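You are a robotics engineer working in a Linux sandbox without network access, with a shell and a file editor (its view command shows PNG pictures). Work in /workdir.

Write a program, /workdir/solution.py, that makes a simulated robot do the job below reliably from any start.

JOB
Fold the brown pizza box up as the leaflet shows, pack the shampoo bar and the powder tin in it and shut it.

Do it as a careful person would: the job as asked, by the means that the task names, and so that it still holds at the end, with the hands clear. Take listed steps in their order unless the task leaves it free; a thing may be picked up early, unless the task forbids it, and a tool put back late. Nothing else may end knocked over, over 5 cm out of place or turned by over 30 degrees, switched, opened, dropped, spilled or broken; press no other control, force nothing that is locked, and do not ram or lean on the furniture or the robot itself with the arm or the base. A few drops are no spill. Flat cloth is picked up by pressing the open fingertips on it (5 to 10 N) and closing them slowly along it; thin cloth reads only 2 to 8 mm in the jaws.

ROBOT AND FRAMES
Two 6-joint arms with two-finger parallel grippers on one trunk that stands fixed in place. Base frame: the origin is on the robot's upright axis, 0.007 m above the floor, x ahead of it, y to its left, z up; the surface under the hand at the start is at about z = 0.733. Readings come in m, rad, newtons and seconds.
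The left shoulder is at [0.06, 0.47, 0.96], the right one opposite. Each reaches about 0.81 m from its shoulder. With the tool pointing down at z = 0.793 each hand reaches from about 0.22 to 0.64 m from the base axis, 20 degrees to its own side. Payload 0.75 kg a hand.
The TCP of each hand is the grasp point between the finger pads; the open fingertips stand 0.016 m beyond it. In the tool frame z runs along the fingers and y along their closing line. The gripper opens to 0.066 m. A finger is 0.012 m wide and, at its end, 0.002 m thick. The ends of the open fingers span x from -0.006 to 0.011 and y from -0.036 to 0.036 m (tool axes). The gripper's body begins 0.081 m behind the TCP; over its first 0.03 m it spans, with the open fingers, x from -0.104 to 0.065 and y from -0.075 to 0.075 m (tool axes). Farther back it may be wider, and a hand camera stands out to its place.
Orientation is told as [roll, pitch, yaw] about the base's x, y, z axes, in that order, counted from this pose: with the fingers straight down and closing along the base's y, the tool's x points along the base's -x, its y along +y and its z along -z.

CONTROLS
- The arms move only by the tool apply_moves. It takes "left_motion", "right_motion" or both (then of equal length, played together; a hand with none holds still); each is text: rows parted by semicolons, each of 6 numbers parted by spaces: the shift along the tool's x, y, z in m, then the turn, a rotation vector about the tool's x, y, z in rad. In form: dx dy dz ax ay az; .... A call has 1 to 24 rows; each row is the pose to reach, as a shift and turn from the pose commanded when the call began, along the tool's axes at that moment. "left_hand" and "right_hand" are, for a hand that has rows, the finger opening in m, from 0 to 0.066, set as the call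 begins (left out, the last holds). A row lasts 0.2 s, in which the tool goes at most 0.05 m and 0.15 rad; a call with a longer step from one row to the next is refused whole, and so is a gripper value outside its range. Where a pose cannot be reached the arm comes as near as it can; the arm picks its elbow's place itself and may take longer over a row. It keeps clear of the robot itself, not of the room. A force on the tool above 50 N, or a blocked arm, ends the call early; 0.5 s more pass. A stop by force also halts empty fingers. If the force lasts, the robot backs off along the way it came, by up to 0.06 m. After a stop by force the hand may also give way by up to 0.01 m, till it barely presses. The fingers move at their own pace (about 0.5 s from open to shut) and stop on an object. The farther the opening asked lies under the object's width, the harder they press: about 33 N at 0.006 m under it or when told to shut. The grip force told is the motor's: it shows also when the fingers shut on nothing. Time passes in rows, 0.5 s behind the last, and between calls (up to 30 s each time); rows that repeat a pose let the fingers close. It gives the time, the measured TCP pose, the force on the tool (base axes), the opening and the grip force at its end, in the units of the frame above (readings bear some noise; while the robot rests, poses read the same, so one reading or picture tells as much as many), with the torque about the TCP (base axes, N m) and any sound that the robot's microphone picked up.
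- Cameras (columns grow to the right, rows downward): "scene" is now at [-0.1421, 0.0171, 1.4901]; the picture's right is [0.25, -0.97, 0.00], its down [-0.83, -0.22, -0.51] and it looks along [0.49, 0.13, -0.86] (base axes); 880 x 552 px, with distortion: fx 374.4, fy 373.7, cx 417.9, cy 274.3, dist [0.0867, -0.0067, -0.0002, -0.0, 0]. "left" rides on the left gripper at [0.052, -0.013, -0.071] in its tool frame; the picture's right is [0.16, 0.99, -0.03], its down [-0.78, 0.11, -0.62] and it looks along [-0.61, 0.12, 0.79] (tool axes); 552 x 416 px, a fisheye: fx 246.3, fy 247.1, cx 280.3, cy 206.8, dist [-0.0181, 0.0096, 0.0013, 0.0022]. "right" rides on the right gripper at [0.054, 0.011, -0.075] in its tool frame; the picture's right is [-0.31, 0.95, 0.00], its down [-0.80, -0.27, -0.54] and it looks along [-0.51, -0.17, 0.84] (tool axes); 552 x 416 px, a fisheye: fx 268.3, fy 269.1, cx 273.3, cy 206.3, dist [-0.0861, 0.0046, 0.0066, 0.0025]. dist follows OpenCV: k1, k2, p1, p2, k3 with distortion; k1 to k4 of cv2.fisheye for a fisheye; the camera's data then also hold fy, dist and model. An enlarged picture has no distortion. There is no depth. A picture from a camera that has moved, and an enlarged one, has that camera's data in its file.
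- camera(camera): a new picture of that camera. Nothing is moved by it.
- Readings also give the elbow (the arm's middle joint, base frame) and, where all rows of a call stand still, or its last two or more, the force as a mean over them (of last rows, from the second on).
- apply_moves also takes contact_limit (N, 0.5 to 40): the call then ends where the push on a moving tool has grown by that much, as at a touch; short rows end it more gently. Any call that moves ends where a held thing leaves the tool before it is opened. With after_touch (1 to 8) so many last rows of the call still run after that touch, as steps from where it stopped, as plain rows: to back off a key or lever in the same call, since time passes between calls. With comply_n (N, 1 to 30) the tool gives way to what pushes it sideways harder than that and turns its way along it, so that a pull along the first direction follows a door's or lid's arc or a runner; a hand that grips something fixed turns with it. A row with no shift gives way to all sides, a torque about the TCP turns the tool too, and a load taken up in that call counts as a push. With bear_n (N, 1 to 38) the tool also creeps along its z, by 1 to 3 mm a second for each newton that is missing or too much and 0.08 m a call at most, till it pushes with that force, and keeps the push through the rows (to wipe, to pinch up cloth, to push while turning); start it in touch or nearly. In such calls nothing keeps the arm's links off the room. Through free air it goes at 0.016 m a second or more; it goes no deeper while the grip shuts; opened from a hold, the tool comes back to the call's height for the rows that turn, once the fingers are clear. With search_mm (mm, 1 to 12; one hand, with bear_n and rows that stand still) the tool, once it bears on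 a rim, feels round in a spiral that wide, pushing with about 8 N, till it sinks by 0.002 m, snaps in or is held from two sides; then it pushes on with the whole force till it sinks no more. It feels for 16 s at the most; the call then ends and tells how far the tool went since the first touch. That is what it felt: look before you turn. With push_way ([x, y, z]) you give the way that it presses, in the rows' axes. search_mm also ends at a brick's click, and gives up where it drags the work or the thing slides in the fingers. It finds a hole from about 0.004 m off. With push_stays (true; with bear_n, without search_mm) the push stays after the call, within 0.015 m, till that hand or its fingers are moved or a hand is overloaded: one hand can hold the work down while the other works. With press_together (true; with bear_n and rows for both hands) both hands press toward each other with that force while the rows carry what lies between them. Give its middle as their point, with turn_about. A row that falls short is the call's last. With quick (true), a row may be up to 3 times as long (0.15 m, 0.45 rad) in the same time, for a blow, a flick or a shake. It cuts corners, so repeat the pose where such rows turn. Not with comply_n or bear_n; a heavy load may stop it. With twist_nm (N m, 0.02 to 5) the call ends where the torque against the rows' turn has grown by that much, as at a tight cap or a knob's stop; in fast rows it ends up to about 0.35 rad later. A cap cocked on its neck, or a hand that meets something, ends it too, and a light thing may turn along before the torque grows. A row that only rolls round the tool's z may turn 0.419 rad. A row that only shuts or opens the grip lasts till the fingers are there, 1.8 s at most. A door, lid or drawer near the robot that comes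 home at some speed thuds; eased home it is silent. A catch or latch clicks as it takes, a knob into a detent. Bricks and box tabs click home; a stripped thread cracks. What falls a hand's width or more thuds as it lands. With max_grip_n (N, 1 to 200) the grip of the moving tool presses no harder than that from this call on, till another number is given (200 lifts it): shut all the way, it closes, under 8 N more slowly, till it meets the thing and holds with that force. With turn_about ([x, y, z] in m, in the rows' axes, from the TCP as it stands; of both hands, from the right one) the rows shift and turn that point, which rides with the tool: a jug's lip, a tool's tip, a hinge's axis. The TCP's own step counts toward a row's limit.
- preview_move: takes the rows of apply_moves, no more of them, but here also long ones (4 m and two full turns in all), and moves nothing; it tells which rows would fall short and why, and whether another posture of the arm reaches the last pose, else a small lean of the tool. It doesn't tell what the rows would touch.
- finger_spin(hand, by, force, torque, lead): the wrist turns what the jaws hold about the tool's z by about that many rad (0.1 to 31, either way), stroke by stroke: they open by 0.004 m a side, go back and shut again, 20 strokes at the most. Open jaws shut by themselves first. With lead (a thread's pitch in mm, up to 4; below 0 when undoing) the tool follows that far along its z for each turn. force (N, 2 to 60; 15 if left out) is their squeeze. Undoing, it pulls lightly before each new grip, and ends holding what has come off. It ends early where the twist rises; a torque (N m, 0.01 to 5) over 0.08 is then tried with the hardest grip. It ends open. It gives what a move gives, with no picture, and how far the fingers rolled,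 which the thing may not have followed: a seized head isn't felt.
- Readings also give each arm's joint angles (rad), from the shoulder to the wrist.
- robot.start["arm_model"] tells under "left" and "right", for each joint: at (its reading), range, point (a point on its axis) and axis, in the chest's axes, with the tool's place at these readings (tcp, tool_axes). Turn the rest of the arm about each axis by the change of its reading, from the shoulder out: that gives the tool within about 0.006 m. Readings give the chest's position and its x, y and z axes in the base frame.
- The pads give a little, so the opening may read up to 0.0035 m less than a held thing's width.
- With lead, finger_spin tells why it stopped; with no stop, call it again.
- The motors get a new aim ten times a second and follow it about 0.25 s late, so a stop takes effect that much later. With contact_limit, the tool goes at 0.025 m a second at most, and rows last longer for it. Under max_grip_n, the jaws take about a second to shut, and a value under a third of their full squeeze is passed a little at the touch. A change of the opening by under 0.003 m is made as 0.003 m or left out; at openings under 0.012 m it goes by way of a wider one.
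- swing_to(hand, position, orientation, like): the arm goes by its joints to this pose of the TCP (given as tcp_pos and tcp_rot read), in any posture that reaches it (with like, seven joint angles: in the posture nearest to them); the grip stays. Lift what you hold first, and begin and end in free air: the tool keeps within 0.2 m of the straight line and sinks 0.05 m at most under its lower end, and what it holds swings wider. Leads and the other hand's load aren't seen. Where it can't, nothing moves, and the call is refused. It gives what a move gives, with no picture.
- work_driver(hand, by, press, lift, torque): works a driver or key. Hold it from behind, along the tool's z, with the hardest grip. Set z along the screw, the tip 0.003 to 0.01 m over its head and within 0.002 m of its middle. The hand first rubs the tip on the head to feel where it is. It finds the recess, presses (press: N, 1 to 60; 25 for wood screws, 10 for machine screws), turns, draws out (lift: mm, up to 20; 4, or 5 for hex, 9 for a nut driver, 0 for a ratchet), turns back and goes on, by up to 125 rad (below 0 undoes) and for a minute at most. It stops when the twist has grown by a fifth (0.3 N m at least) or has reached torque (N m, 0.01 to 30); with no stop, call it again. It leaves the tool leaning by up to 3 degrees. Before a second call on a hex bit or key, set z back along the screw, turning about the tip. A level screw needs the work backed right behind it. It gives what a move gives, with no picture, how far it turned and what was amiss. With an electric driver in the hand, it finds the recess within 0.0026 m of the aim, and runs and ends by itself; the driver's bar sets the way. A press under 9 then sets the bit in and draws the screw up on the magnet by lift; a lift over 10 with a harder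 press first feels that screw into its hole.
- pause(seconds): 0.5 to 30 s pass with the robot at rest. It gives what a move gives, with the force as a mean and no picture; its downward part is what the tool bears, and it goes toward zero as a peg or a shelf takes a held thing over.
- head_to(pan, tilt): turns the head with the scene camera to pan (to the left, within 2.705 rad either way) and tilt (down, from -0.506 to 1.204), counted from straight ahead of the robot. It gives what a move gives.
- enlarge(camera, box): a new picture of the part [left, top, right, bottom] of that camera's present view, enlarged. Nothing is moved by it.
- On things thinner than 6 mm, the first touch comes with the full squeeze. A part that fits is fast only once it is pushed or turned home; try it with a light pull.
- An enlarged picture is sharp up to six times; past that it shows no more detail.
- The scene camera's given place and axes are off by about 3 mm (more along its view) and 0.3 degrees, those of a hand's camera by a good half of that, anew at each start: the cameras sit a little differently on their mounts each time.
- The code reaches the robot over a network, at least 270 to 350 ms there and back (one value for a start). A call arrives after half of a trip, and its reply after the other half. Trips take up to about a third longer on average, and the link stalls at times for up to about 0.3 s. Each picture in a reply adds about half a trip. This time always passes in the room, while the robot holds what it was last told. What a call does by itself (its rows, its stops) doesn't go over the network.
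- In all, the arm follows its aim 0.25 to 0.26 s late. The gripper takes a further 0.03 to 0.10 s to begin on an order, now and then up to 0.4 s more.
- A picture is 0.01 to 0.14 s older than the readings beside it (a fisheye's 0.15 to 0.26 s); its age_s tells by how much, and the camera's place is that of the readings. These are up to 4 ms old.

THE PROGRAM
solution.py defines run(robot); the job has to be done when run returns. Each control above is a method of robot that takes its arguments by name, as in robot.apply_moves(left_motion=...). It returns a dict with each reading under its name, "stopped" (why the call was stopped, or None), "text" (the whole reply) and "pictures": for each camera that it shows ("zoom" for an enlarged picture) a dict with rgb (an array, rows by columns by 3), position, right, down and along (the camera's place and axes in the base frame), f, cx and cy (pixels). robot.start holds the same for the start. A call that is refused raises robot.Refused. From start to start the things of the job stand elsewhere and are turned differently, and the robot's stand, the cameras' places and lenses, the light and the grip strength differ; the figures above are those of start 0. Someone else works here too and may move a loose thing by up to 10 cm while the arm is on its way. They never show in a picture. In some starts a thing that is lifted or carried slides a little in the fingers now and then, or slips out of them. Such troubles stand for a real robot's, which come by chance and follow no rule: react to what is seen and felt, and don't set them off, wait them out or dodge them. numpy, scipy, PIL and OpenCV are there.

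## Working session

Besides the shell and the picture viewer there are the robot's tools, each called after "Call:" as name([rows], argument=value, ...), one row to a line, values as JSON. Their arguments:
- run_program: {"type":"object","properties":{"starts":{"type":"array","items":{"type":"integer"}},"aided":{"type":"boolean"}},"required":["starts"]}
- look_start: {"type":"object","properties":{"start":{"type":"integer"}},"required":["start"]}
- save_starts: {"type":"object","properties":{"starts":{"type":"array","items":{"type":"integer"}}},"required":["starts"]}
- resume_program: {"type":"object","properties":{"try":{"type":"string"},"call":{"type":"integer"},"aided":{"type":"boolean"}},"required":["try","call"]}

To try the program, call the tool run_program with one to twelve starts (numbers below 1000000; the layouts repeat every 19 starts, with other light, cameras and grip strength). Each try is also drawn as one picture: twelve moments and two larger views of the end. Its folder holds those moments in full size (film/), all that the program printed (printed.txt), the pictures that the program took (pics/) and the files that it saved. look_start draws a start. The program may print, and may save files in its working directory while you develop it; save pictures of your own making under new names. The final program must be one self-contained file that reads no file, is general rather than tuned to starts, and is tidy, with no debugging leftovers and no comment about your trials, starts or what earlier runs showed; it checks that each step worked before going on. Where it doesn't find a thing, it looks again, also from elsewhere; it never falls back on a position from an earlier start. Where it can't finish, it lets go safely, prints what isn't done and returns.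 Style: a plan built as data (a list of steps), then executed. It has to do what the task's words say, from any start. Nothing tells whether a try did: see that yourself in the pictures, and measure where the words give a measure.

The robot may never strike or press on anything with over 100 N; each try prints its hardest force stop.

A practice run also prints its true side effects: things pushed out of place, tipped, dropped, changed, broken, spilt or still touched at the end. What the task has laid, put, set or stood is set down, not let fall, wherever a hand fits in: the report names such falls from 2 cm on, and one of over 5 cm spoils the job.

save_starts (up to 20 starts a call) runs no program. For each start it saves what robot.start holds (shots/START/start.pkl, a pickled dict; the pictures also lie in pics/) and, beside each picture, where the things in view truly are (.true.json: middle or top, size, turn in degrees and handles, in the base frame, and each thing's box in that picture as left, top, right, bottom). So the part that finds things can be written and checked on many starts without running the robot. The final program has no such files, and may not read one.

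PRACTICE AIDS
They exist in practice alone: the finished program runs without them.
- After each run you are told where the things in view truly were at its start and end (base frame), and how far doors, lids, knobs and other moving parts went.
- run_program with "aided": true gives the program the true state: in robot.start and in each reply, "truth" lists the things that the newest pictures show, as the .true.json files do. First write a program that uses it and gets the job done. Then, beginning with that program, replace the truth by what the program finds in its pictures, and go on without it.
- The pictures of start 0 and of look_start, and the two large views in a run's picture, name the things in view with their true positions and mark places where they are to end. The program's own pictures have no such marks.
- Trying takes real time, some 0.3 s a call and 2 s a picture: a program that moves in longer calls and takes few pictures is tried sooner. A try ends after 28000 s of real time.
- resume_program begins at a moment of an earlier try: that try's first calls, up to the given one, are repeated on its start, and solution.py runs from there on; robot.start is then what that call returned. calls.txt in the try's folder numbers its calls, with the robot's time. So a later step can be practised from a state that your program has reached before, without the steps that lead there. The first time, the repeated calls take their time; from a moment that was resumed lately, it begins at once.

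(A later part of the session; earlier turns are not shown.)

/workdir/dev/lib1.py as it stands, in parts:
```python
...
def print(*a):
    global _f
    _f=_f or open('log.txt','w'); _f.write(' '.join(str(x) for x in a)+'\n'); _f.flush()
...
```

```bash
cd /workdir && ls && ls dev runs && cat dev/lib0.py dev/lib1.py
```

```text
dev
geo.py
mk.sh
mont.py
pics
rect.py
runs
shots
show.sh
solution.py
start0
tab.py
v
dev:
cal0.py
cal1.py
dry.py
e1.py
e10.py
e11.py
e12.py
e13.py
e2.py
e3.py
e4.py
e5.py
e6.py
e7.py
e8.py
e9.py
id.py
id2.py
id3.py
lay.py
lib0.py
lib1.py
lib2.py

runs:
002_start6
003_start6
004_start4
005_start4
006_start4
007_start4
008_start4
009_start4
010_start4
011_start4
012_start4
013_start4
014_start4
015_start4
016_start4
017_start4
018_start4
019_start4
import numpy as np, cv2, pickle
from scipy.spatial.transform import Rotation as Rot, Slerp
np.set_printoptions(precision=4,suppress=True,linewidth=200)
R0=np.diag([-1.,1,-1])
def rv(v): return Rot.from_rotvec(np.asarray(v,float)).as_matrix()
def rlog(R): return Rot.from_matrix(R).as_rotvec()
def Rx(d): return rv([np.radians(d),0,0])
def Ry(d): return rv([0,np.radians(d),0])
def Rz(d): return rv([0,0,np.radians(d)])
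def unit(v): v=np.asarray(v,float); return v/np.linalg.norm(v)
def frame(z,y):
    z=unit(z); y=unit(np.asarray(y,float)-z*np.dot(y,z)); return np.stack([np.cross(y,z),y,z],1)
H=('left','right')
class Bot:
    def __init__(s,robot):
        s.r=robot; s.last=robot.start; s.cmd={h:s.pose(h) for h in H}; s.T={}; s.note(robot.start)
    def note(s,r):
        for t in r.get('truth') or []: s.T[t['name'].replace('brown pizza ','').replace('box ','')]=t
    def pose(s,h): return np.array(s.last[h+'_tcp_pos']),Rot.from_euler('xyz',s.last[h+'_tcp_rot']).as_matrix()@R0
    def force(s,h): return np.array(s.last[h+'_contact_force'])
    def send(s,paths,grip={},**kw):
        n=max(len(p) for p in paths.values())
        paths={h:list(p)+[p[-1]]*(n-len(p)) for h,p in paths.items()}
        for k in range(0,n,24):
            a=dict(kw)
            for h,p in paths.items():
                p0,Q=s.cmd[h]
                a[h+'_motion']=';'.join(' '.join('%.5f'%x for x in np.r_[Q.T@(q-p0),rlog(Q.T@R)]) for q,R in p[k:k+24])
                if h in grip and grip[h] is not None: a[h+'_hand']=grip[h]
            s.last=s.r.apply_moves(**a); s.note(s.last)
            for h,p in paths.items(): s.cmd[h]=p[k:k+24][-1]
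            if s.last['stopped']:
                print('STOP',s.last['stopped'])
                for h in paths: s.cmd[h]=s.pose(h)
                return False
        return True
    def line(s,a,b,step=0.04,turn=0.14):
        w=rlog(a[1].T@b[1]); n=int(max(1,np.ceil(np.linalg.norm(b[0]-a[0])/step),np.ceil(np.linalg.norm(w)/turn)))
        return [(a[0]+(b[0]-a[0])*k/n,a[1]@rv(w*k/n)) for k in range(1,n+1)]
    def go(s,h,p=None,R=None,grip=None,step=0.04,turn=0.14,**kw):
        p=s.cmd[h][0] if p is None else np.array(p,float); R=s.cmd[h][1] if R is None else R
        return s.send({h:s.line(s.cmd[h],(p,R),step,turn)},{h:grip},**kw)
    def show(s,h,tag=''):
        p,R=s.pose(h); print(tag,h,'t',s.last['time_s'],'pos',p,'err mm',((p-s.cmd[h][0])*1000).round(1),'deg',np.degrees(rlog(R@s.cmd[h][1].T)).round(1),'F',s.force(h),'w',s.last[h+'_gripper_width'])
    def cam(s,c):
        r=s.r.camera(camera=c); s.note(r); return r['pictures'][c]
    def zoom(s,pic,P,half=73,c='scene'):
        u,v=project(pic,np.array(P)[None])[0]; hh,w=pic['rgb'].shape[:2]; hv=half*hh/w
        u=np.clip(u,half,w-half);v=np.clip(v,hv,hh-hv)
        r=s.r.enlarge(camera=c,box=[int(u-half),int(v-hv),int(u+half),int(v+hv)]); s.note(r); return r['pictures']['zoom']
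def project(m,P):
    D=P-m['position']; z=D@np.array(m['along']); x=D@np.array(m['right']); y=D@np.array(m['down'])
    if m.get('model')=='fisheye':
        r=np.hypot(x,y); t=np.arctan2(r,z); k=m['dist']; q=t*(1+k[0]*t**2+k[1]*t**4+k[2]*t**6+k[3]*t**8)/np.maximum(r,1e-9); x,y=x*q,y*q
    else:
        x,y=x/z,y/z
        if 'dist' in m:
            k=m['dist']; r=x*x+y*y; q=1+k[0]*r+k[1]*r*r+k[4]*r**3
            x,y=x*q+2*k[2]*x*y+k[3]*(r+2*x*x),y*q+k[2]*(r+2*y*y)+2*k[3]*x*y
    return np.stack([m['f']*x+m['cx'],m.get('fy',m['f'])*y+m['cy']],-1)
SG={'left':-1.,'right':1.}
SH={h:np.array([0.06,-0.47*SG[h],0.96]) for h in H}
L1,L2,L3,A1=0.30585,0.3,0.1997,0.196
def rz(a): c,s=np.cos(a),np.sin(a); return np.array([[c,-s,0],[s,c,0],[0,0,1.]])
def ry(a): c,s=np.cos(a),np.sin(a); return np.array([[c,0,s],[0,1.,0],[-s,0,c]])
def fk(h,q,jac=False):
    s=SG[h]; A=rz(s*q[0]); e=SH[h]+L1*(A@ry(q[1]+A1))[:,2]; B=A@ry(q[1]+q[2]); w=e+L2*B[:,2]
    C=B@rz(s*q[3]); R=C@ry(q[4])@rz(s*q[5]); p=w+L3*R[:,2]
    if not jac: return p,R
    ax=np.array([s*A[:,2],A[:,1],A[:,1],s*B[:,2],C[:,1],s*R[:,2]]); at=np.array([SH[h],SH[h],e,w,w,w])
    return np.r_[np.cross(ax,p-at).T,ax.T]
def ik(h,p,R):
    s=SG[h]; w=p-L3*R[:,2]-SH[h]; a=np.arctan2(w[1],w[0]); d=np.linalg.norm(w)
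    c=(d*d-L1*L1-L2*L2)/(2*L1*L2)
    if abs(c)>1: return None
    bend=np.arccos(c); up=np.arctan2(np.hypot(w[0],w[1]),w[2])-np.arctan2(L2*np.sin(bend),L1+L2*c)
    W=(rz(a)@ry(up+bend)).T@R
    return np.array([s*a,up-A1,bend+A1,s*np.arctan2(W[1,2],W[0,2]),np.arccos(np.clip(W[2,2],-1,1)),s*np.arctan2(W[2,1],-W[2,0])])
TIP=np.array([0.003,0,0.016])
FRIC=np.array([5.4,12.5,6.5,2,1.3,6])/1000; SAG=np.array([0,9,-4,0,6,0])/1000
KP=np.array([43,265,227,78,37,10.4])
_f=None
def print(*a):
    global _f
    _f=_f or open('log.txt','w'); _f.write(' '.join(str(x) for x in a)+'\n'); _f.flush()
class Bot2(Bot):
    def __init__(s,robot,off):
        super().__init__(robot); s.off=off; s.F={h:np.zeros(3) for h in H}; s.q={h:None for h in H}; s.bias={h:np.zeros(6) for h in H}; s.aim={h:s.tip(h) for h in H}; s.sc=robot.start['pictures'].get('scene')
    def tip(s,h):
        p,R=s.pose(h); p,R=fk(h,ik(h,p,R)+s.off[h]); return p+R@TIP,R
    def play(s,paths,grip={},F={},**kw):
        out={}
        for h,path in paths.items():
            out[h]=[]; F0=s.F[h]; F1=np.array(F.get(h) if F.get(h) is not None else F0,float); s.F[h]=F1
            for k,(p,R) in enumerate(path):
                q=ik(h,p-R@TIP,R)
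                if q is None: raise RuntimeError(f'unreachable {h} {p}')
                f=F0+(F1-F0)*(k+1)/len(path)
                q=q+fk(h,q,True).T@np.r_[f,np.cross(R@TIP,f)]/KP
                if s.q[h] is not None: s.bias[h]=np.clip(s.bias[h]+4*(q-s.q[h]),-FRIC,FRIC)
                s.q[h]=q
                out[h].append(fk(h,q-s.off[h]-SAG+s.bias[h]))
            s.aim[h]=path[-1]
        ok=s.send(out,grip,**kw)
        t=[l for l in s.last['text'].split('\n') if not l.startswith(('stops so far','left_','right_','time_s','chest','head pan','left joints','right joints'))]
        if t: print(t)
        return ok
    def mv(s,h,p=None,R=None,grip=None,step=0.03,turn=0.1,F=None,n=1,**kw):
        p=s.aim[h][0] if p is None else np.array(p,float); R=s.aim[h][1] if R is None else R
        step=min(step,np.linalg.norm(p-s.aim[h][0])/n+1e-9); path=s.line(s.aim[h],(p,R),step,turn); path+=[path[-1]]*(n-len(path))
        return s.play({h:path},{h:grip},{h:F},**kw)
    def sync(s,h,g=1.0):
        a=ik(h,*s.cmd[h]); s.cmd[h]=fk(h,a+g*(ik(h,*s.pose(h))-SAG+s.bias[h]-a))
    def setbox(s):
        t=s.T['box']; s.B=Rz(t['yaw']-180); s.c=np.array(t['centre'])-[0,0,0.0015]
    def P(s,x,y,z): return s.c+s.B@np.array([x,y,z])/1000
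    def loc(s,p): return (s.B.T@(p-s.c)*1000).round(1)
    def st(s,h,tag='',keys=()):
        t=s.T['box']
        print(tag,h[0],'aim',s.loc(s.aim[h][0]),'tip',s.loc(s.tip(h)[0]),'F',(s.B.T@s.force(h)).round(0),'box',s.loc(np.array(t['centre'])).round(0),t['yaw'],t['tilt'],'w',round(s.last[h+'_gripper_width']*1000,1),s.last[h+'_gripper_force'],[s.T[k]['now'] for k in keys if k in s.T])
def tool(lx,ly,yaw):
    """lean toward +x by lx, toward +y by ly; yaw of the closing line from y"""
    return Rx(-ly)@Ry(lx)@Rz(yaw)@R0
OFF4={'left':np.array([-18.7,0.2,-1.3,47.7,15.2,-40.3])/1000,'right':np.array([11,13.3,-15.6,-44.4,19.7,-17.1])/1000}
```

```bash
cd /workdir && cat dev/lib2.py && cat mk.sh show.sh && cat dev/e13.py
```

```text
ALL=('left side','right side','left front ear','right front ear','left back ear','right back ear','front wall','wall top','inner wall','back wall','lid','left lid wing','right lid wing','lid flap')
DZ={'right':-1.3,'left':0}
def pinch(b,h,o,u,L,sign,K,N=16,F=30,top=50,gap=5):
    """o: crease point (box mm), u outward"""
    o=np.array([*o,DZ[h]]);u=np.array([*u,0.]);n=np.array([0,0,1.])
    def inner(x,z,lean,w):
        l=np.radians(lean); d=np.cos(l)*u-np.sin(l)*n
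        return b.P(*(o+x*u+z*n+d*w/2)),b.B@frame(-np.cos(l)*n-np.sin(l)*u,sign*d)
    w0=min(66,L+gap+6)
    b.mv(h,*inner(-gap-2,80,3,w0),grip=w0/1000); b.sync(h)
    b.mv(h,*inner(-gap-2,12,3,w0)); b.sync(h);b.mv(h,*inner(-gap-2,3,3,w0),step=.003)
    b.mv(h,F=(0,0,-F),n=4)
    b.mv(h,*inner(-gap-2,3,3,L+gap+2),grip=0.0,max_grip_n=N,n=5); b.st(h,'close',K)
    for seg in np.arange(1,top+1,1.).reshape(-1,5):
        path=[]
        for a in np.radians(seg):
            dx,dz=gap+L*np.cos(a),L*np.sin(a)-3
            path.append(inner(-gap,3,-np.degrees(np.arctan2(dz,dx)),np.hypot(dx,dz)))
        b.play({h:path},{h:0.0},max_grip_n=N); b.st(h,seg[-1],K)
    lean=-np.degrees(np.arctan2(dz,dx))
    b.mv(h,*inner(-gap,3,lean,66),F=(0,0,0),n=3,grip=.066,max_grip_n=200)
    b.mv(h,*inner(-gap,60,0,66)); b.st(h,'up',K)
def clamp(b,h,o,u,sign,K,angles,r=20):
    o=np.array([*o,DZ[h]+1.5]);u=np.array([*u,0.]);n=np.array([0,0,1.])
    def at(a,r,x=0):
        a=np.radians(a);d=np.cos(a)*u+np.sin(a)*n
        return b.P(*(o+r*d+x*u)),b.B@frame(-d,sign*(np.sin(a)*u-np.cos(a)*n))
    b.mv(h,*at(90,70,20),grip=.066);b.mv(h,*at(90,r*.7,20))
    b.mv(h,*at(90,r,0),grip=0.0,n=6); b.st(h,'clamped',K); a0=90
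    for a in angles:
        b.mv(h,*at(a0,r),grip=0.0,n=4)
        b.play({h:[at(x,r) for x in np.linspace(a0,a,8)]}); b.st(h,a,K)
        a0=a-18
        b.mv(h,*at(a0,r),grip=.04,n=3); b.st(h,'let go',K); b.setbox()
    b.mv(h,*at(90,90),grip=.066); b.st(h,'up',K)

def drag(b,h,at,d,yaw=0,R=None):
    R=b.B@(tool(0,0,90) if R is None else R)
    b.mv(h,b.P(*at,80),R,grip=.066); b.sync(h); b.mv(h,b.P(*at,12)); b.mv(h,b.P(*at,3+DZ[h]),F=(0,0,-8),n=5)
    b.mv(h,b.aim[h][0]+[*d,0],Rz(yaw)@R,step=.008,turn=.03); b.mv(h,b.aim[h][0]+[0,0,.004],F=(0,0,0),n=3); b.mv(h,b.aim[h][0]+[0,0,.07]); b.st(h,'dragged'); b.setbox()

REC=[]
_send=Bot.send
def send(s,paths,grip={},**kw):
    ok=_send(s,paths,grip,**kw)
    for h in paths: REC.append((h,ik(h,*s.cmd[h]),ik(h,*s.pose(h)),s.force(h),np.array(s.last[h+'_moment'])))
    pickle.dump(REC,open('rec.pkl','wb'))
    return ok
Bot.send=send
def swing(b,h,p,R,grip=None):
    q=ik(h,p-R@TIP,R); b.q[h]=q; b.bias[h]=np.zeros(6); b.F[h]=np.zeros(3); b.aim[h]=(np.array(p),R); q=q-b.off[h]-SAG; b.cmd[h]=fk(h,q)
    b.last=b.r.swing_to(hand=h,position=list(b.cmd[h][0]),orientation=list(Rot.from_matrix(b.cmd[h][1]@R0).as_euler('xyz')),like=list(np.insert(q,2,0))); b.note(b.last)
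    b.cmd[h]=b.pose(h); anchor(b,h,grip)
def ratchet(b,h,o,u,L,sign,k,goal,gap=4):
    o=np.array([*o,DZ[h]]);u=np.array([*u,0.]);n=np.array([0,0,1.]);K=[k]
    def inner(x,z,lean,w):
        l=np.radians(lean); d=np.cos(l)*u-np.sin(l)*n
        return b.P(*(o+x*u+z*n+d*w/2)),b.B@frame(-np.cos(l)*n-np.sin(l)*u,sign*d)
    swing(b,h,*inner(-gap-2,70,3,60))
    for i in range(6):
        b.setbox(); a0=b.T[k]['now']; w=gap+L*np.cos(np.radians(a0)); w0=max(20,min(66,w+8)); l0=3 if a0<20 else 0
        N,F=(16,28) if a0<4 else (12,18) if a0<20 else (10,10)
        b.mv(h,*inner(-gap-2,12,l0,w0),grip=w0/1000,max_grip_n=200,n=2); b.mv(h,*inner(-gap-2,3,l0,w0),step=.003)
        b.mv(h,F=(0,0,-F),n=3)
        b.mv(h,*inner(-gap-2,3,l0,w+2 if a0<55 else 5),grip=0.0,max_grip_n=N,n=6); b.st(h,'close',K)
        w=b.last[h+'_gripper_width']*1000
        if w<12: break
        top=25 if a0<4 else 45
        for seg in np.array_split(np.arange(0,top+1,1.5),1 if a0<4 else 3):
            b.play({h:[inner(-gap,3,l0-a,w) for a in seg]}); b.st(h,seg[-1],K)
        b.mv(h,*inner(-gap,4,l0-top+12,w),F=(0,0,0),n=4)
        b.mv(h,*inner(-gap,15,0,min(66,w+8)),grip=min(66,w+8)/1000,max_grip_n=200,n=4); b.st(h,'up',K)
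    b.mv(h,*inner(-1.5,4,0,3),F=(0,0,-2),grip=0.0,max_grip_n=200,n=4); b.st(h,'shut',K)
    for top in goal:
        b.mv(h,*inner(-1.5,5,0,3),grip=0.0,n=4)
        b.mv(h,*inner(-1.5,5,-top,3),turn=.04); b.st(h,top,K)
        b.mv(h,*inner(-1.5,5,0,3),F=(0,0,0),turn=.06); b.mv(h,*inner(-15,8,0,30),grip=.03,n=3); b.st(h,'let go',K); b.setbox()
    b.mv(h,*inner(-15,75,0,30)); b.st(h,'done',K)
def over(b,h,o,u,L,sign,k,D=40):
    b.setbox()
    o=np.array([*o,DZ[h]]);u=np.array([*u,0.]);n=np.array([0,0,1.]);K=[k]
    def inner(x,z,lean,w):
        l=np.radians(lean); d=np.cos(l)*u-np.sin(l)*n
        return b.P(*(o+x*u+z*n+d*w/2)),b.B@frame(-np.cos(l)*n-np.sin(l)*u,sign*d)
    swing(b,h,*inner(-35,70,0,66))
    b.mv(h,*inner(-35,12,0,66),grip=.066,max_grip_n=200,n=4); b.mv(h,*inner(-D,3,-3,66),F=(0,0,-20),n=5)
    for a,l in ((75,3),(85,8),(97,16),(108,25),(118,33),(128,41),(138,47),(148,48),(158,48),(168,48),(178,48)):
        c,s=np.cos(np.radians(a)),np.sin(np.radians(a));C,S=np.cos(np.radians(l)),np.sin(np.radians(l))
        x,z=D+L*c+1.5*s,L*s-1.5-1.5*c
        w=max(x*C+z*S-.087*(z*C-x*S),(D*s+1.5*c+1.5)/(s*C-c*S))
        if not b.mv(h,*inner(-D,3,-l,w),grip=max(0,w-2.5)/1000,n=4): break
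        b.st(h,(a,round(w,1)),K)
    side(b,'left',b.P(60,0,30))
    b.mv(h,*inner(-D,3,-45,66),F=(0,0,-3),grip=.066,n=4); b.mv(h,*inner(-25,12,0,66)); b.mv(h,*inner(-25,70,0,66)); b.st(h,'up',K)
def watch(b,h,at,dist=.16,az=None,el=40):
    d=at-SH[h]; az=np.arctan2(d[1],d[0]) if az is None else np.radians(az); el=np.radians(el)
    z=np.array([np.cos(az)*np.cos(el),np.sin(az)*np.cos(el),-np.sin(el)])
    R=frame(z,np.cross([0,0,1.],z))@Ry(35)
    swing(b,h,at-dist*z+R@[-.05,0,.087],R)
def side(b,h,at,half=70):
    p,R=b.pose(h); t,Q=b.tip(h); at=p+R@TIP+R@Q.T@(at-t)
    c={'left':([.052,-.013,-.071],[.16,.99,-.03],[-.78,.11,-.62],[-.61,.12,.79]),'right':([.054,.011,-.075],[-.31,.95,0],[-.8,-.27,-.54],[-.51,-.17,.84])}[h]
    b.zoom(b.cam(h) if h not in CAMS else dict(CAMS[h][0],**{k:(p if k=='position' else 0)+R@v for k,v in CAMS[h][1].items()}),at,half,h)
CAMS={}
def ratchet(b,h,o,u,L,sign,k,goal,gap=4,cycles=7):
    o=np.array([*o,DZ[h]]);u=np.array([*u,0.]);n=np.array([0,0,1.]);K=[k] if isinstance(k,str) else k
    def inner(x,z,lean,w):
        l=np.radians(lean); d=np.cos(l)*u-np.sin(l)*n
        return b.P(*(o+x*u+z*n+d*w/2)),b.B@frame(-np.cos(l)*n-np.sin(l)*u,sign*d)
    ok=False
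    for i in range(cycles):
        b.setbox(); a0=sum(b.T[x]['now'] for x in K); w=gap+L*np.cos(np.radians(a0)); w0=max(20,min(66,w+8)); l0=3 if a0<4 else 0
        if not ok: swing(b,h,*inner(-gap-2,60,l0,w0))
        N,F=(16,26) if a0<4 else (12,16) if a0<20 else (10,10) if a0<30 else (200,8)
        b.mv(h,*inner(-gap-2,12,l0,w0),grip=w0/1000,max_grip_n=200,n=2)
        b.mv(h,*inner(-gap-2,3,l0,w0),step=.003)
        b.mv(h,F=(0,0,-F),n=3)
        b.mv(h,*inner(-gap-2,3,l0,w+2 if a0<30 else w/2),grip=0.0,max_grip_n=min(N,16),n=6); b.st(h,'close',K)
        w=b.last[h+'_gripper_width']*1000
        if w<12: break
        top=25 if a0<4 else 45
        ok=b.play({h:[inner(-gap,3,l0-a,w) for a in np.linspace(0,top,24)]}); b.st(h,top,K)
        w0=min(66,w+10)
        ok&=b.play({h:[inner(-gap,3+k*.5,l0-top+k*3,w0) for k in range(4)]},{h:w0/1000},{h:(0,0,0)},max_grip_n=200)
        ok&=b.mv(h,*inner(-gap,15 if ok and i<cycles-1 else 60,0,w0),n=4); b.st(h,'up',K)
    if not goal: return
    b.setbox()
    b.mv(h,*inner(-1.5,4,0,3),F=(0,0,-5),grip=0.0,max_grip_n=200,n=4); b.st(h,'shut',K)
    b.mv(h,*inner(-3,4,-goal,3),turn=.05); b.st(h,goal,K)
    b.mv(h,*inner(-1.5,5,5,3),F=(0,0,0),turn=.08); b.mv(h,*inner(-15,8,0,40),grip=.04,n=3)
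    b.mv(h,*inner(-15,75,0,40)); b.st(h,'done',ALL[:6]); b.setbox()
def hold(b,h,at,R,F=22):
    swing(b,h,b.P(*at,70),b.B@R); b.mv(h,b.P(*at,12),grip=.066); b.mv(h,b.P(*at,6+DZ[h]),n=2); b.mv(h,F=(0,0,-F),n=5); b.st(h,'hold')
def release(b,h,up=.07):
    b.mv(h,F=(0,0,0),n=4); b.mv(h,b.aim[h][0]+[0,0,up])
def ear(b,h,sx,sy,R,top=140,r=36):
    k=('left' if sx>0 else 'right'); a=np.radians(b.T[k+' side']['now']); K=[k+' side',k+(' front' if sy>0 else ' back')+' ear']
    up=np.array([sx*np.cos(a),0,np.sin(a)]); n=np.array([-sx*np.sin(a),0,np.cos(a)]); d=np.array([0,sy,0.])
    def at(e,z=0):
        e=np.radians(e); return b.P(*(np.array([sx*81.5,sy*73.3,1.5+z])+up*26+r*(d*np.cos(e)+n*np.sin(e))-11*(n*np.cos(e)-d*np.sin(e)))),b.B@R
    swing(b,h,*at(-25,45)); b.mv(h,grip=0.0,n=3); b.mv(h,*at(-25))
    b.play({h:[at(e) for e in np.linspace(-25,90,16)]}); b.st(h,90,K)
    b.play({h:[at(e) for e in np.linspace(90,top,8)]}); b.st(h,top,K)
    b.play({h:[at(e) for e in np.linspace(top,70,6)]+[at(70,25),at(70,50)]}); b.st(h,'ear',K); b.setbox()

def ear(b,h,sx,sy,yaw,top=128,r=38):
    k=('left' if sx>0 else 'right'); K=[k+' side',k+(' front' if sy>0 else ' back')+' ear']
    n=np.array([-sx,0,0.]); d=np.array([0,sy,0.])
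    def at(e,z=14,x=0):
        a=np.radians(e); return b.P(*(np.array([sx*(81.5+x),sy*73.3,z])+r*(d*np.cos(a)+n*np.sin(a)))),b.B@tool(0,0,yaw+sx*sy*e)
    swing(b,h,*at(0,75,10)); b.mv(h,*at(0,70,10),grip=0.05,n=2); b.st(h,'hover');b.mv(h,*at(0,14,10)); b.mv(h,*at(0),grip=0,max_grip_n=12,n=6); b.st(h,0,K)
    for a in (0,30,60,90):
        b.play({h:[at(e,14+min(e,30)/15) for e in np.linspace(a,a+30 if a<90 else top,8)]}); b.st(h,a+30,K); print(b.last[h+'_moment'])
    b.play({h:[at(e,16) for e in np.linspace(top,75,9)]})
    b.mv(h,grip=.025,max_grip_n=200,n=2); b.mv(h,*at(75,85)); b.st(h,'ear',K); b.setbox()

def anchor(b,h,grip=None):
    p,R=b.aim[h]; a,Q=fk(h,ik(h,p-R@TIP,R)-np.array([1,1,-1,1,1,1])*FRIC*2.5)
    b.play({h:[(a+Q@TIP,Q)]*2+[(p,R)]*3},{h:grip}); c=b.cmd[h][0]; b.sync(h); print('anchor',h[0],b.last['time_s'],((b.cmd[h][0]-c)*1000).round(1))
def chain(f,T,s=36,out=1.5):
    a=np.radians([f,f+T/2,f+T]); L=np.array([48,6.8,s])
    return 76.6+L@np.cos(a)+out*np.sin(a[2]),1.5+L@np.sin(a)-out*np.cos(a[2])
STATES={}
_play=Bot2.play
def play(s,*a,**k):
    ok=_play(s,*a,**k); STATES[s.last['time_s']]=pickle.dumps({k:getattr(s,k) for k in('cmd','F','q','bias','aim','B','c','T')}); pickle.dump(STATES,open('state.pkl','wb')); return ok
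Bot2.play=play
def begin(robot):
    b=Bot2(robot,OFF4); b.__dict__.update(pickle.loads(STATE) if STATE else {}); b.sc=b.cam('scene')
    if not STATE: b.setbox()
    return b
cd /workdir; cat dev/lib0.py dev/lib1.py dev/lib2.py dev/$1.py > solution.py
python - $2 $3 <<'P'
import sys,pickle,glob
s=None
if len(sys.argv)>2:
    d=glob.glob('runs/'+sys.argv[1]+'*')[0]; t=[float(l.split()[1]) for l in open(d+'/calls.txt') if l.split()[0]==sys.argv[2]][0]
    S=pickle.load(open(d+'/state.pkl','rb')); s=S[max(k for k in S if k<=t+.01)]
open('solution.py','a').write('STATE=%r\n'%s)
P
#!/bin/bash
cd /workdir; R=$(ls -d runs/* | tail -1); date +%T; cut -c1-300 $R/log.txt
python mont.py v/a.jpg ${1:-3} ${2:-520} $(ls $R/pics/*${3:-zoom}.png | grep -v /000_)
def run(robot):
    b=begin(robot); P=b.P; h='right'; l='left'; K=ALL[:4]+ALL[6:9]
    robot.pause(seconds=5)
    b.mv(l,b.aim[l][0]+b.B@[0,.05,-.005],step=.01); b.mv(l,b.aim[l][0]+b.B@[0,.06,0],step=.02); b.st(l,'left off',K)
    release(b,h); b.setbox()
    at=lambda x,z:(P(81.5+x,-35,z),b.B@tool(0,-25,-90))
    swing(b,h,*at(10,75),grip=.055); b.mv(h,*at(10,14)); b.mv(h,*at(0,14),grip=0,max_grip_n=20,n=7); b.mv(h,F=(0,0,-8),max_grip_n=200,grip=0,n=3); b.st(h,'gripped',K); b.setbox()
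    def two(p,n,toward):
        p,n=np.array(p,float),np.array(n,float); y=unit(n-p); z=unit(toward); z=z-y*(y@z)
        return P(*(p+y*30)),b.B@frame(z,-y)
    t0=(.4,-.75,-.55); t1=(.35,-.65,-.65)
    def stage(f,T,x,toward,s=24):
        y,z=chain(f,T,s); return two((x,y,z),(x-45,y-14,z-37),toward)
    p,R=stage(60,15,-62,t0); swing(b,l,p+b.B@[-.01,.05,.03],R,grip=.06); b.mv(l,p+b.B@[0,.035,-.003]); 
    for f in(60,75,88): b.mv(l,*stage(f,18,-62,t0),step=.008); b.st(l,f,K)
    b.zoom(b.sc,P(0,50,40),73)
    b.mv(l,*stage(89,20,-32,t0),step=.006); b.st(l,'side',K)
    for T in(35,50,65,80,92,104):
        y,z=chain(91,T,24); n=np.array([-77,52,38-T/20]); x=n[0]+np.sqrt(3600-(y-n[1])**2-(z-n[2])**2)
        b.mv(l,*two((x,y,z),n,t1),step=.004,turn=.04); b.st(l,T,K)
        if T in(50,104): b.zoom(b.sc,P(0,50,40),73)
```

```bash
cd /workdir && cat dev/dry.py dev/e12.py dev/e10.py dev/e9.py; ls start0/pics runs/019_start4 runs/019_start4/pics; python - <<'P'
import json
t=json.load(open('shots/4/pics/000_scene.true.json'))
for x in t['things']: print(x)
P
```

```text
import sys,builtins,os
sys.path.insert(0,'/workdir'); os.makedirs('/tmp/dry',exist_ok=True)
G={}; exec(open('/workdir/solution.py').read(),G); globals().update({k:v for k,v in G.items() if k not in('print','__builtins__')}); os.chdir('/tmp/dry')
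LO=np.array([-3.054,-1.815,.035,-3.054,-1.83,-3.054]);HI=np.array([3.054,1.2217,3.106,3.054,2.199,3.054])
BOX=np.array([[[-33,-78,-112],[33,78,-81]],[[38,-26,-88],[66,26,-60]],[[-104,-22,-150],[-40,22,-105]],[[-33,-40,-200],[33,40,-112]]])/1000
g=np.stack(np.meshgrid(*[np.linspace(0,1,5)]*3),-1).reshape(-1,3); PTS=np.concatenate([a+(c-a)*g for a,c in BOX])
class Fake:
    def __init__(s):
        st=pickle.loads(STATE); s.c=dict(st['cmd']); s.T=list(st['T'].values()); s.w={h:.066 for h in H}; s.n=0
        s.pic=pickle.load(open('/workdir/shots/4/start.pkl','rb'))['pictures']; s.start=s.out()
    def out(s):
        r=dict(stopped=None,text='time_s',time_s=s.n,truth=s.T,pictures=dict(s.pic,zoom=s.pic['scene'])); s.n+=1
        for h in H:
            p,R=fk(h,ik(h,*s.c[h])+SAG); r.update({h+'_tcp_pos':p,h+'_tcp_rot':Rot.from_matrix(R@R0).as_euler('xyz'),h+'_contact_force':[0,0,0],h+'_moment':[0,0,0],h+'_gripper_width':s.w[h],h+'_gripper_force':0})
        return r
    def check(s,h):
        p,R=s.c[h]; q=ik(h,p,R); X=PTS@R.T+p; o=s.c[H[h=='left']]; Y=(X-o[0])@o[1]
        m=dict(joint=min((q-LO).min(),(HI-q).min())/10,table=X[:,2].min()-.745,plate=np.maximum(X[:,0]-.175,X[:,2]-.833).min(),hand=min(np.linalg.norm(np.maximum(0,np.maximum(a-Y,Y-c)),axis=1).min() for a,c in BOX))
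        bad={k:round(v,3) for k,v in m.items() if v<.012}
        if bad and getattr(s,'said',None)!=s.n: s.said=s.n; print('call',s.n,h,bad,q.round(2))
    def apply_moves(s,**k):
        for h in H:
            if h+'_hand' in k: s.w[h]=k[h+'_hand']
            if h+'_motion' in k:
                p,R=s.c[h]
                for r in k[h+'_motion'].split(';'):
                    r=np.array(r.split(),float); n=(p+R@r[:3],R@rv(r[3:]))
                    if np.linalg.norm(n[0]-s.c[h][0])>.05 or np.linalg.norm(rlog(n[1].T@s.c[h][1]))>.15: print('call',s.n,'LONG ROW')
                    s.c[h]=n; s.check(h)
        return s.out()
    def swing_to(s,hand,position,orientation,like): s.c[hand]=(np.array(position),Rot.from_euler('xyz',orientation).as_matrix()@R0); s.check(hand); return s.out()
    def __getattr__(s,n):
        if n=='said': raise AttributeError
        return lambda **k:s.out()
run(Fake()); print('dry ok')
def run(robot):
    b=begin(robot); P=b.P; h='right'; l='left'; K=ALL[:4]+ALL[6:9]
    hold(b,h,(0,-5),tool(0,-22,90),15); b.setbox()
    def low(y,z,w,lean=42):
        R=tool(0,lean,0); return P(*(np.array([-10,y,z])-R[:,1]*w/2)),b.B@R
    w=34
    swing(b,l,*low(190,50,w),grip=w/1000)
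    b.mv(l,*low(190,8,w)); b.mv(l,*low(186,1,w),F=(0,0,-2),n=3); b.mv(l,*low(166,1,w),step=.004); b.st(l,'under',K)
    b.mv(l,*low(*chain(15,18,32,3),w),F=(0,0,0),step=.006); b.st(l,15,K)
    for f,T,s in((28,22,30),(45,22,26),(65,22,25),(80,22,26),(90,25,27),(90,45,28),(90,60,29),(90,75,30),(90,90,30),(90,105,30)):
        b.mv(l,*low(*chain(f,T,s),w,50),step=.008); b.st(l,(f,T),K)
        if T in(25,60,90,105): b.zoom(b.sc,P(0,50,40),73)
def run(robot):
    b=Bot2(robot,OFF4); b.sc=b.cam('scene'); b.setbox(); P=b.P; h='right'; K=['left side']
    at=lambda x,z,l:(P(81.5+x,0,z),b.B@tool(-l,0,90))
    swing(b,h,*at(8,75,0)); print(b.last['text'][:200]); b.mv(h,*at(8,70,0),grip=.05,n=3); b.st(h,'hover');b.mv(h,*at(8,10,0)); b.st(h,'down')
    for wait in (0,30,90):
        b.mv(h,*at(0,10,0),grip=0,n=5)
        b.mv(h,*at(-5.5,8,40),turn=.05); b.st(h,'bent',K)
        for _ in range(wait//30): robot.pause(seconds=30)
        b.mv(h,*at(0,10,0)); b.mv(h,grip=.05,n=4); b.st(h,wait,K); b.setbox()
    b.mv(h,*at(8,75,0))
    swing(b,h,P(0,-100,90),b.B@tool(0,0,90))
    hold(b,'left',(0,160),tool(0,36,-90))
    ear(b,h,1,-1,90)
    b.zoom(b.sc,P(0,0,30),110)
    ear(b,h,1,1,-90)
    release(b,'left')
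    swing(b,h,P(0,-100,150),b.B@tool(0,0,90))
    b.zoom(b.sc,P(0,0,30),110)
def run(robot):
    b=Bot2(robot,OFF4); b.setbox(); P=b.P; h='right'
    swing(b,'left',np.array([.3,.3,.98]),R0)
    swing(b,h,P(0,0,80),b.B@tool(0,0,90))
    drag(b,h,(0,0),(.05,-.02),5)
    ratchet(b,h,(81.5,0),(1,0),48.1,-1,'left side',48)
    ratchet(b,h,(-81.5,0),(-1,0),48.1,1,'right side',48)
    swing(b,h,P(0,-100,90),b.B@tool(0,0,90))
    hold(b,'left',(0,162),tool(0,0,-90)@Ry(-36))
    for sx,sy in((1,-1),(-1,-1),(-1,1),(1,1)): ear(b,h,sx,sy,tool(-6,-12,-90))
    b.zoom(b.sc,P(0,0,30),110)
    release(b,'left')
    swing(b,h,P(0,-100,150),b.B@tool(0,0,90))
    b.zoom(b.sc,P(0,0,30),110)
runs/019_start4:
calls.txt
film
film.png
log.txt
pics
printed.txt
rec.pkl
solution.py
state.pkl

runs/019_start4/pics:
240_scene.json
240_scene.png

start0/pics:
000_left.json
000_left.png
000_right.json
000_right.png
000_scene.json
000_scene.png
{'name': 'brown pizza box', 'centre': [0.344, -0.149, 0.746], 'size': [0.163, 0.153, 0.003], 'yaw': 175.0, 'tilt': 0, 'foot_top_z': [0.745, 0.748], 'box': [504, 201, 579, 271]}
{'name': 'shampoo bar', 'centre': [0.433, 0.139, 0.759], 'size': [0.077, 0.052, 0.02], 'yaw': 73.0, 'tilt': 0, 'foot_top_z': [0.749, 0.769], 'box': [424, 170, 457, 198]}
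{'name': 'brown pizza box inside', 'top': [0.344, -0.151, 0.748], 'size': [0.136, 0.116], 'yaw': 175.0}
{'name': 'powder tin', 'centre': [0.422, 0.228, 0.759], 'size': [0.052, 0.052, 0.02], 'yaw': 35.0, 'tilt': 0, 'foot_top_z': [0.749, 0.769], 'box': [399, 171, 418, 190]}
{'name': 'brown pizza box right side', 'centre': [0.239, -0.14, 0.746], 'moves': 'turns', 'axis': [0.09, 1.0, 0.0], 'pivot': [0.263, -0.142, 0.746], 'now': -0.0, 'shut_open': [90.0, 0.0], 'box': [501, 253, 566, 283]}
{'name': 'brown pizza box front wall', 'centre': [0.353, -0.049, 0.746], 'moves': 'turns', 'axis': [1.0, -0.09, 0.0], 'pivot': [0.351, -0.073, 0.746], 'now': -0.0, 'shut_open': [90.0, 0.0], 'box': [486, 196, 520, 253]}
{'name': 'brown pizza box inner wall', 'centre': [0.358, 0.005, 0.746], 'handles': [[0.36, 0.021, 0.746]], 'moves': 'turns', 'axis': [1.0, -0.09, 0.0], 'pivot': [0.356, -0.018, 0.746], 'now': 0.0, 'shut_open': [90.0, 0.0], 'box': [467, 194, 499, 246]}
{'name': 'brown pizza box back wall', 'centre': [0.335, -0.25, 0.746], 'moves': 'turns', 'axis': [-1.0, 0.09, 0.0], 'pivot': [0.337, -0.226, 0.746], 'now': -0.0, 'shut_open': [90.0, 0.0], 'box': [567, 217, 598, 277]}
{'name': 'brown pizza box right front ear', 'centre': [0.248, -0.038, 0.746], 'handles': [[0.255, -0.015, 0.746]], 'moves': 'turns', 'axis': [1.0, -0.09, 0.0], 'pivot': [0.245, -0.067, 0.746], 'now': -0.0, 'shut_open': [90.0, 0.0], 'box': [479, 247, 506, 269]}
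{'name': 'brown pizza box wall top', 'centre': [0.356, -0.022, 0.746], 'moves': 'turns', 'axis': [1.0, -0.09, 0.0], 'pivot': [0.355, -0.025, 0.746], 'now': -0.0, 'shut_open': [90.0, 0.0], 'box': [484, 197, 502, 247]}
{'name': 'brown pizza box left side', 'centre': [0.449, -0.159, 0.746], 'moves': 'turns', 'axis': [-0.09, -1.0, 0.0], 'pivot': [0.425, -0.157, 0.746], 'now': -0.0, 'shut_open': [90.0, 0.0], 'box': [521, 187, 581, 217]}
{'name': 'brown pizza box right back ear', 'centre': [0.23, -0.24, 0.746], 'handles': [[0.232, -0.26, 0.746]], 'moves': 'turns', 'axis': [-1.0, 0.09, 0.0], 'pivot': [0.232, -0.213, 0.746], 'now': 0.0, 'shut_open': [90.0, 0.0], 'box': [563, 272, 590, 288]}
{'name': 'brown pizza box left front ear', 'centre': [0.458, -0.057, 0.746], 'handles': [[0.451, -0.033, 0.746]], 'moves': 'turns', 'axis': [1.0, -0.09, 0.0], 'pivot': [0.457, -0.086, 0.746], 'now': -0.0, 'shut_open': [90.0, 0.0], 'box': [499, 185, 525, 202]}
{'name': 'brown pizza box left back ear', 'centre': [0.44, -0.259, 0.746], 'handles': [[0.429, -0.278, 0.746]], 'moves': 'turns', 'axis': [-1.0, 0.09, 0.0], 'pivot': [0.443, -0.232, 0.746], 'now': 0.0, 'shut_open': [90.0, 0.0], 'box': [577, 202, 601, 222]}
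{'name': 'goods tray', 'centre': [0.444, 0.186, 0.751], 'size': [0.118, 0.192, 0.011], 'yaw': 0.0, 'tilt': 0, 'foot_top_z': [0.745, 0.756], 'box': [388, 157, 463, 203]}
{'name': 'brown pizza box lid', 'centre': [0.326, -0.345, 0.746], 'moves': 'turns', 'axis': [-1.0, 0.09, 0.0], 'pivot': [0.333, -0.273, 0.746], 'now': 0.0, 'shut_open': [90.0, 0.0], 'box': [588, 223, 659, 294]}
```

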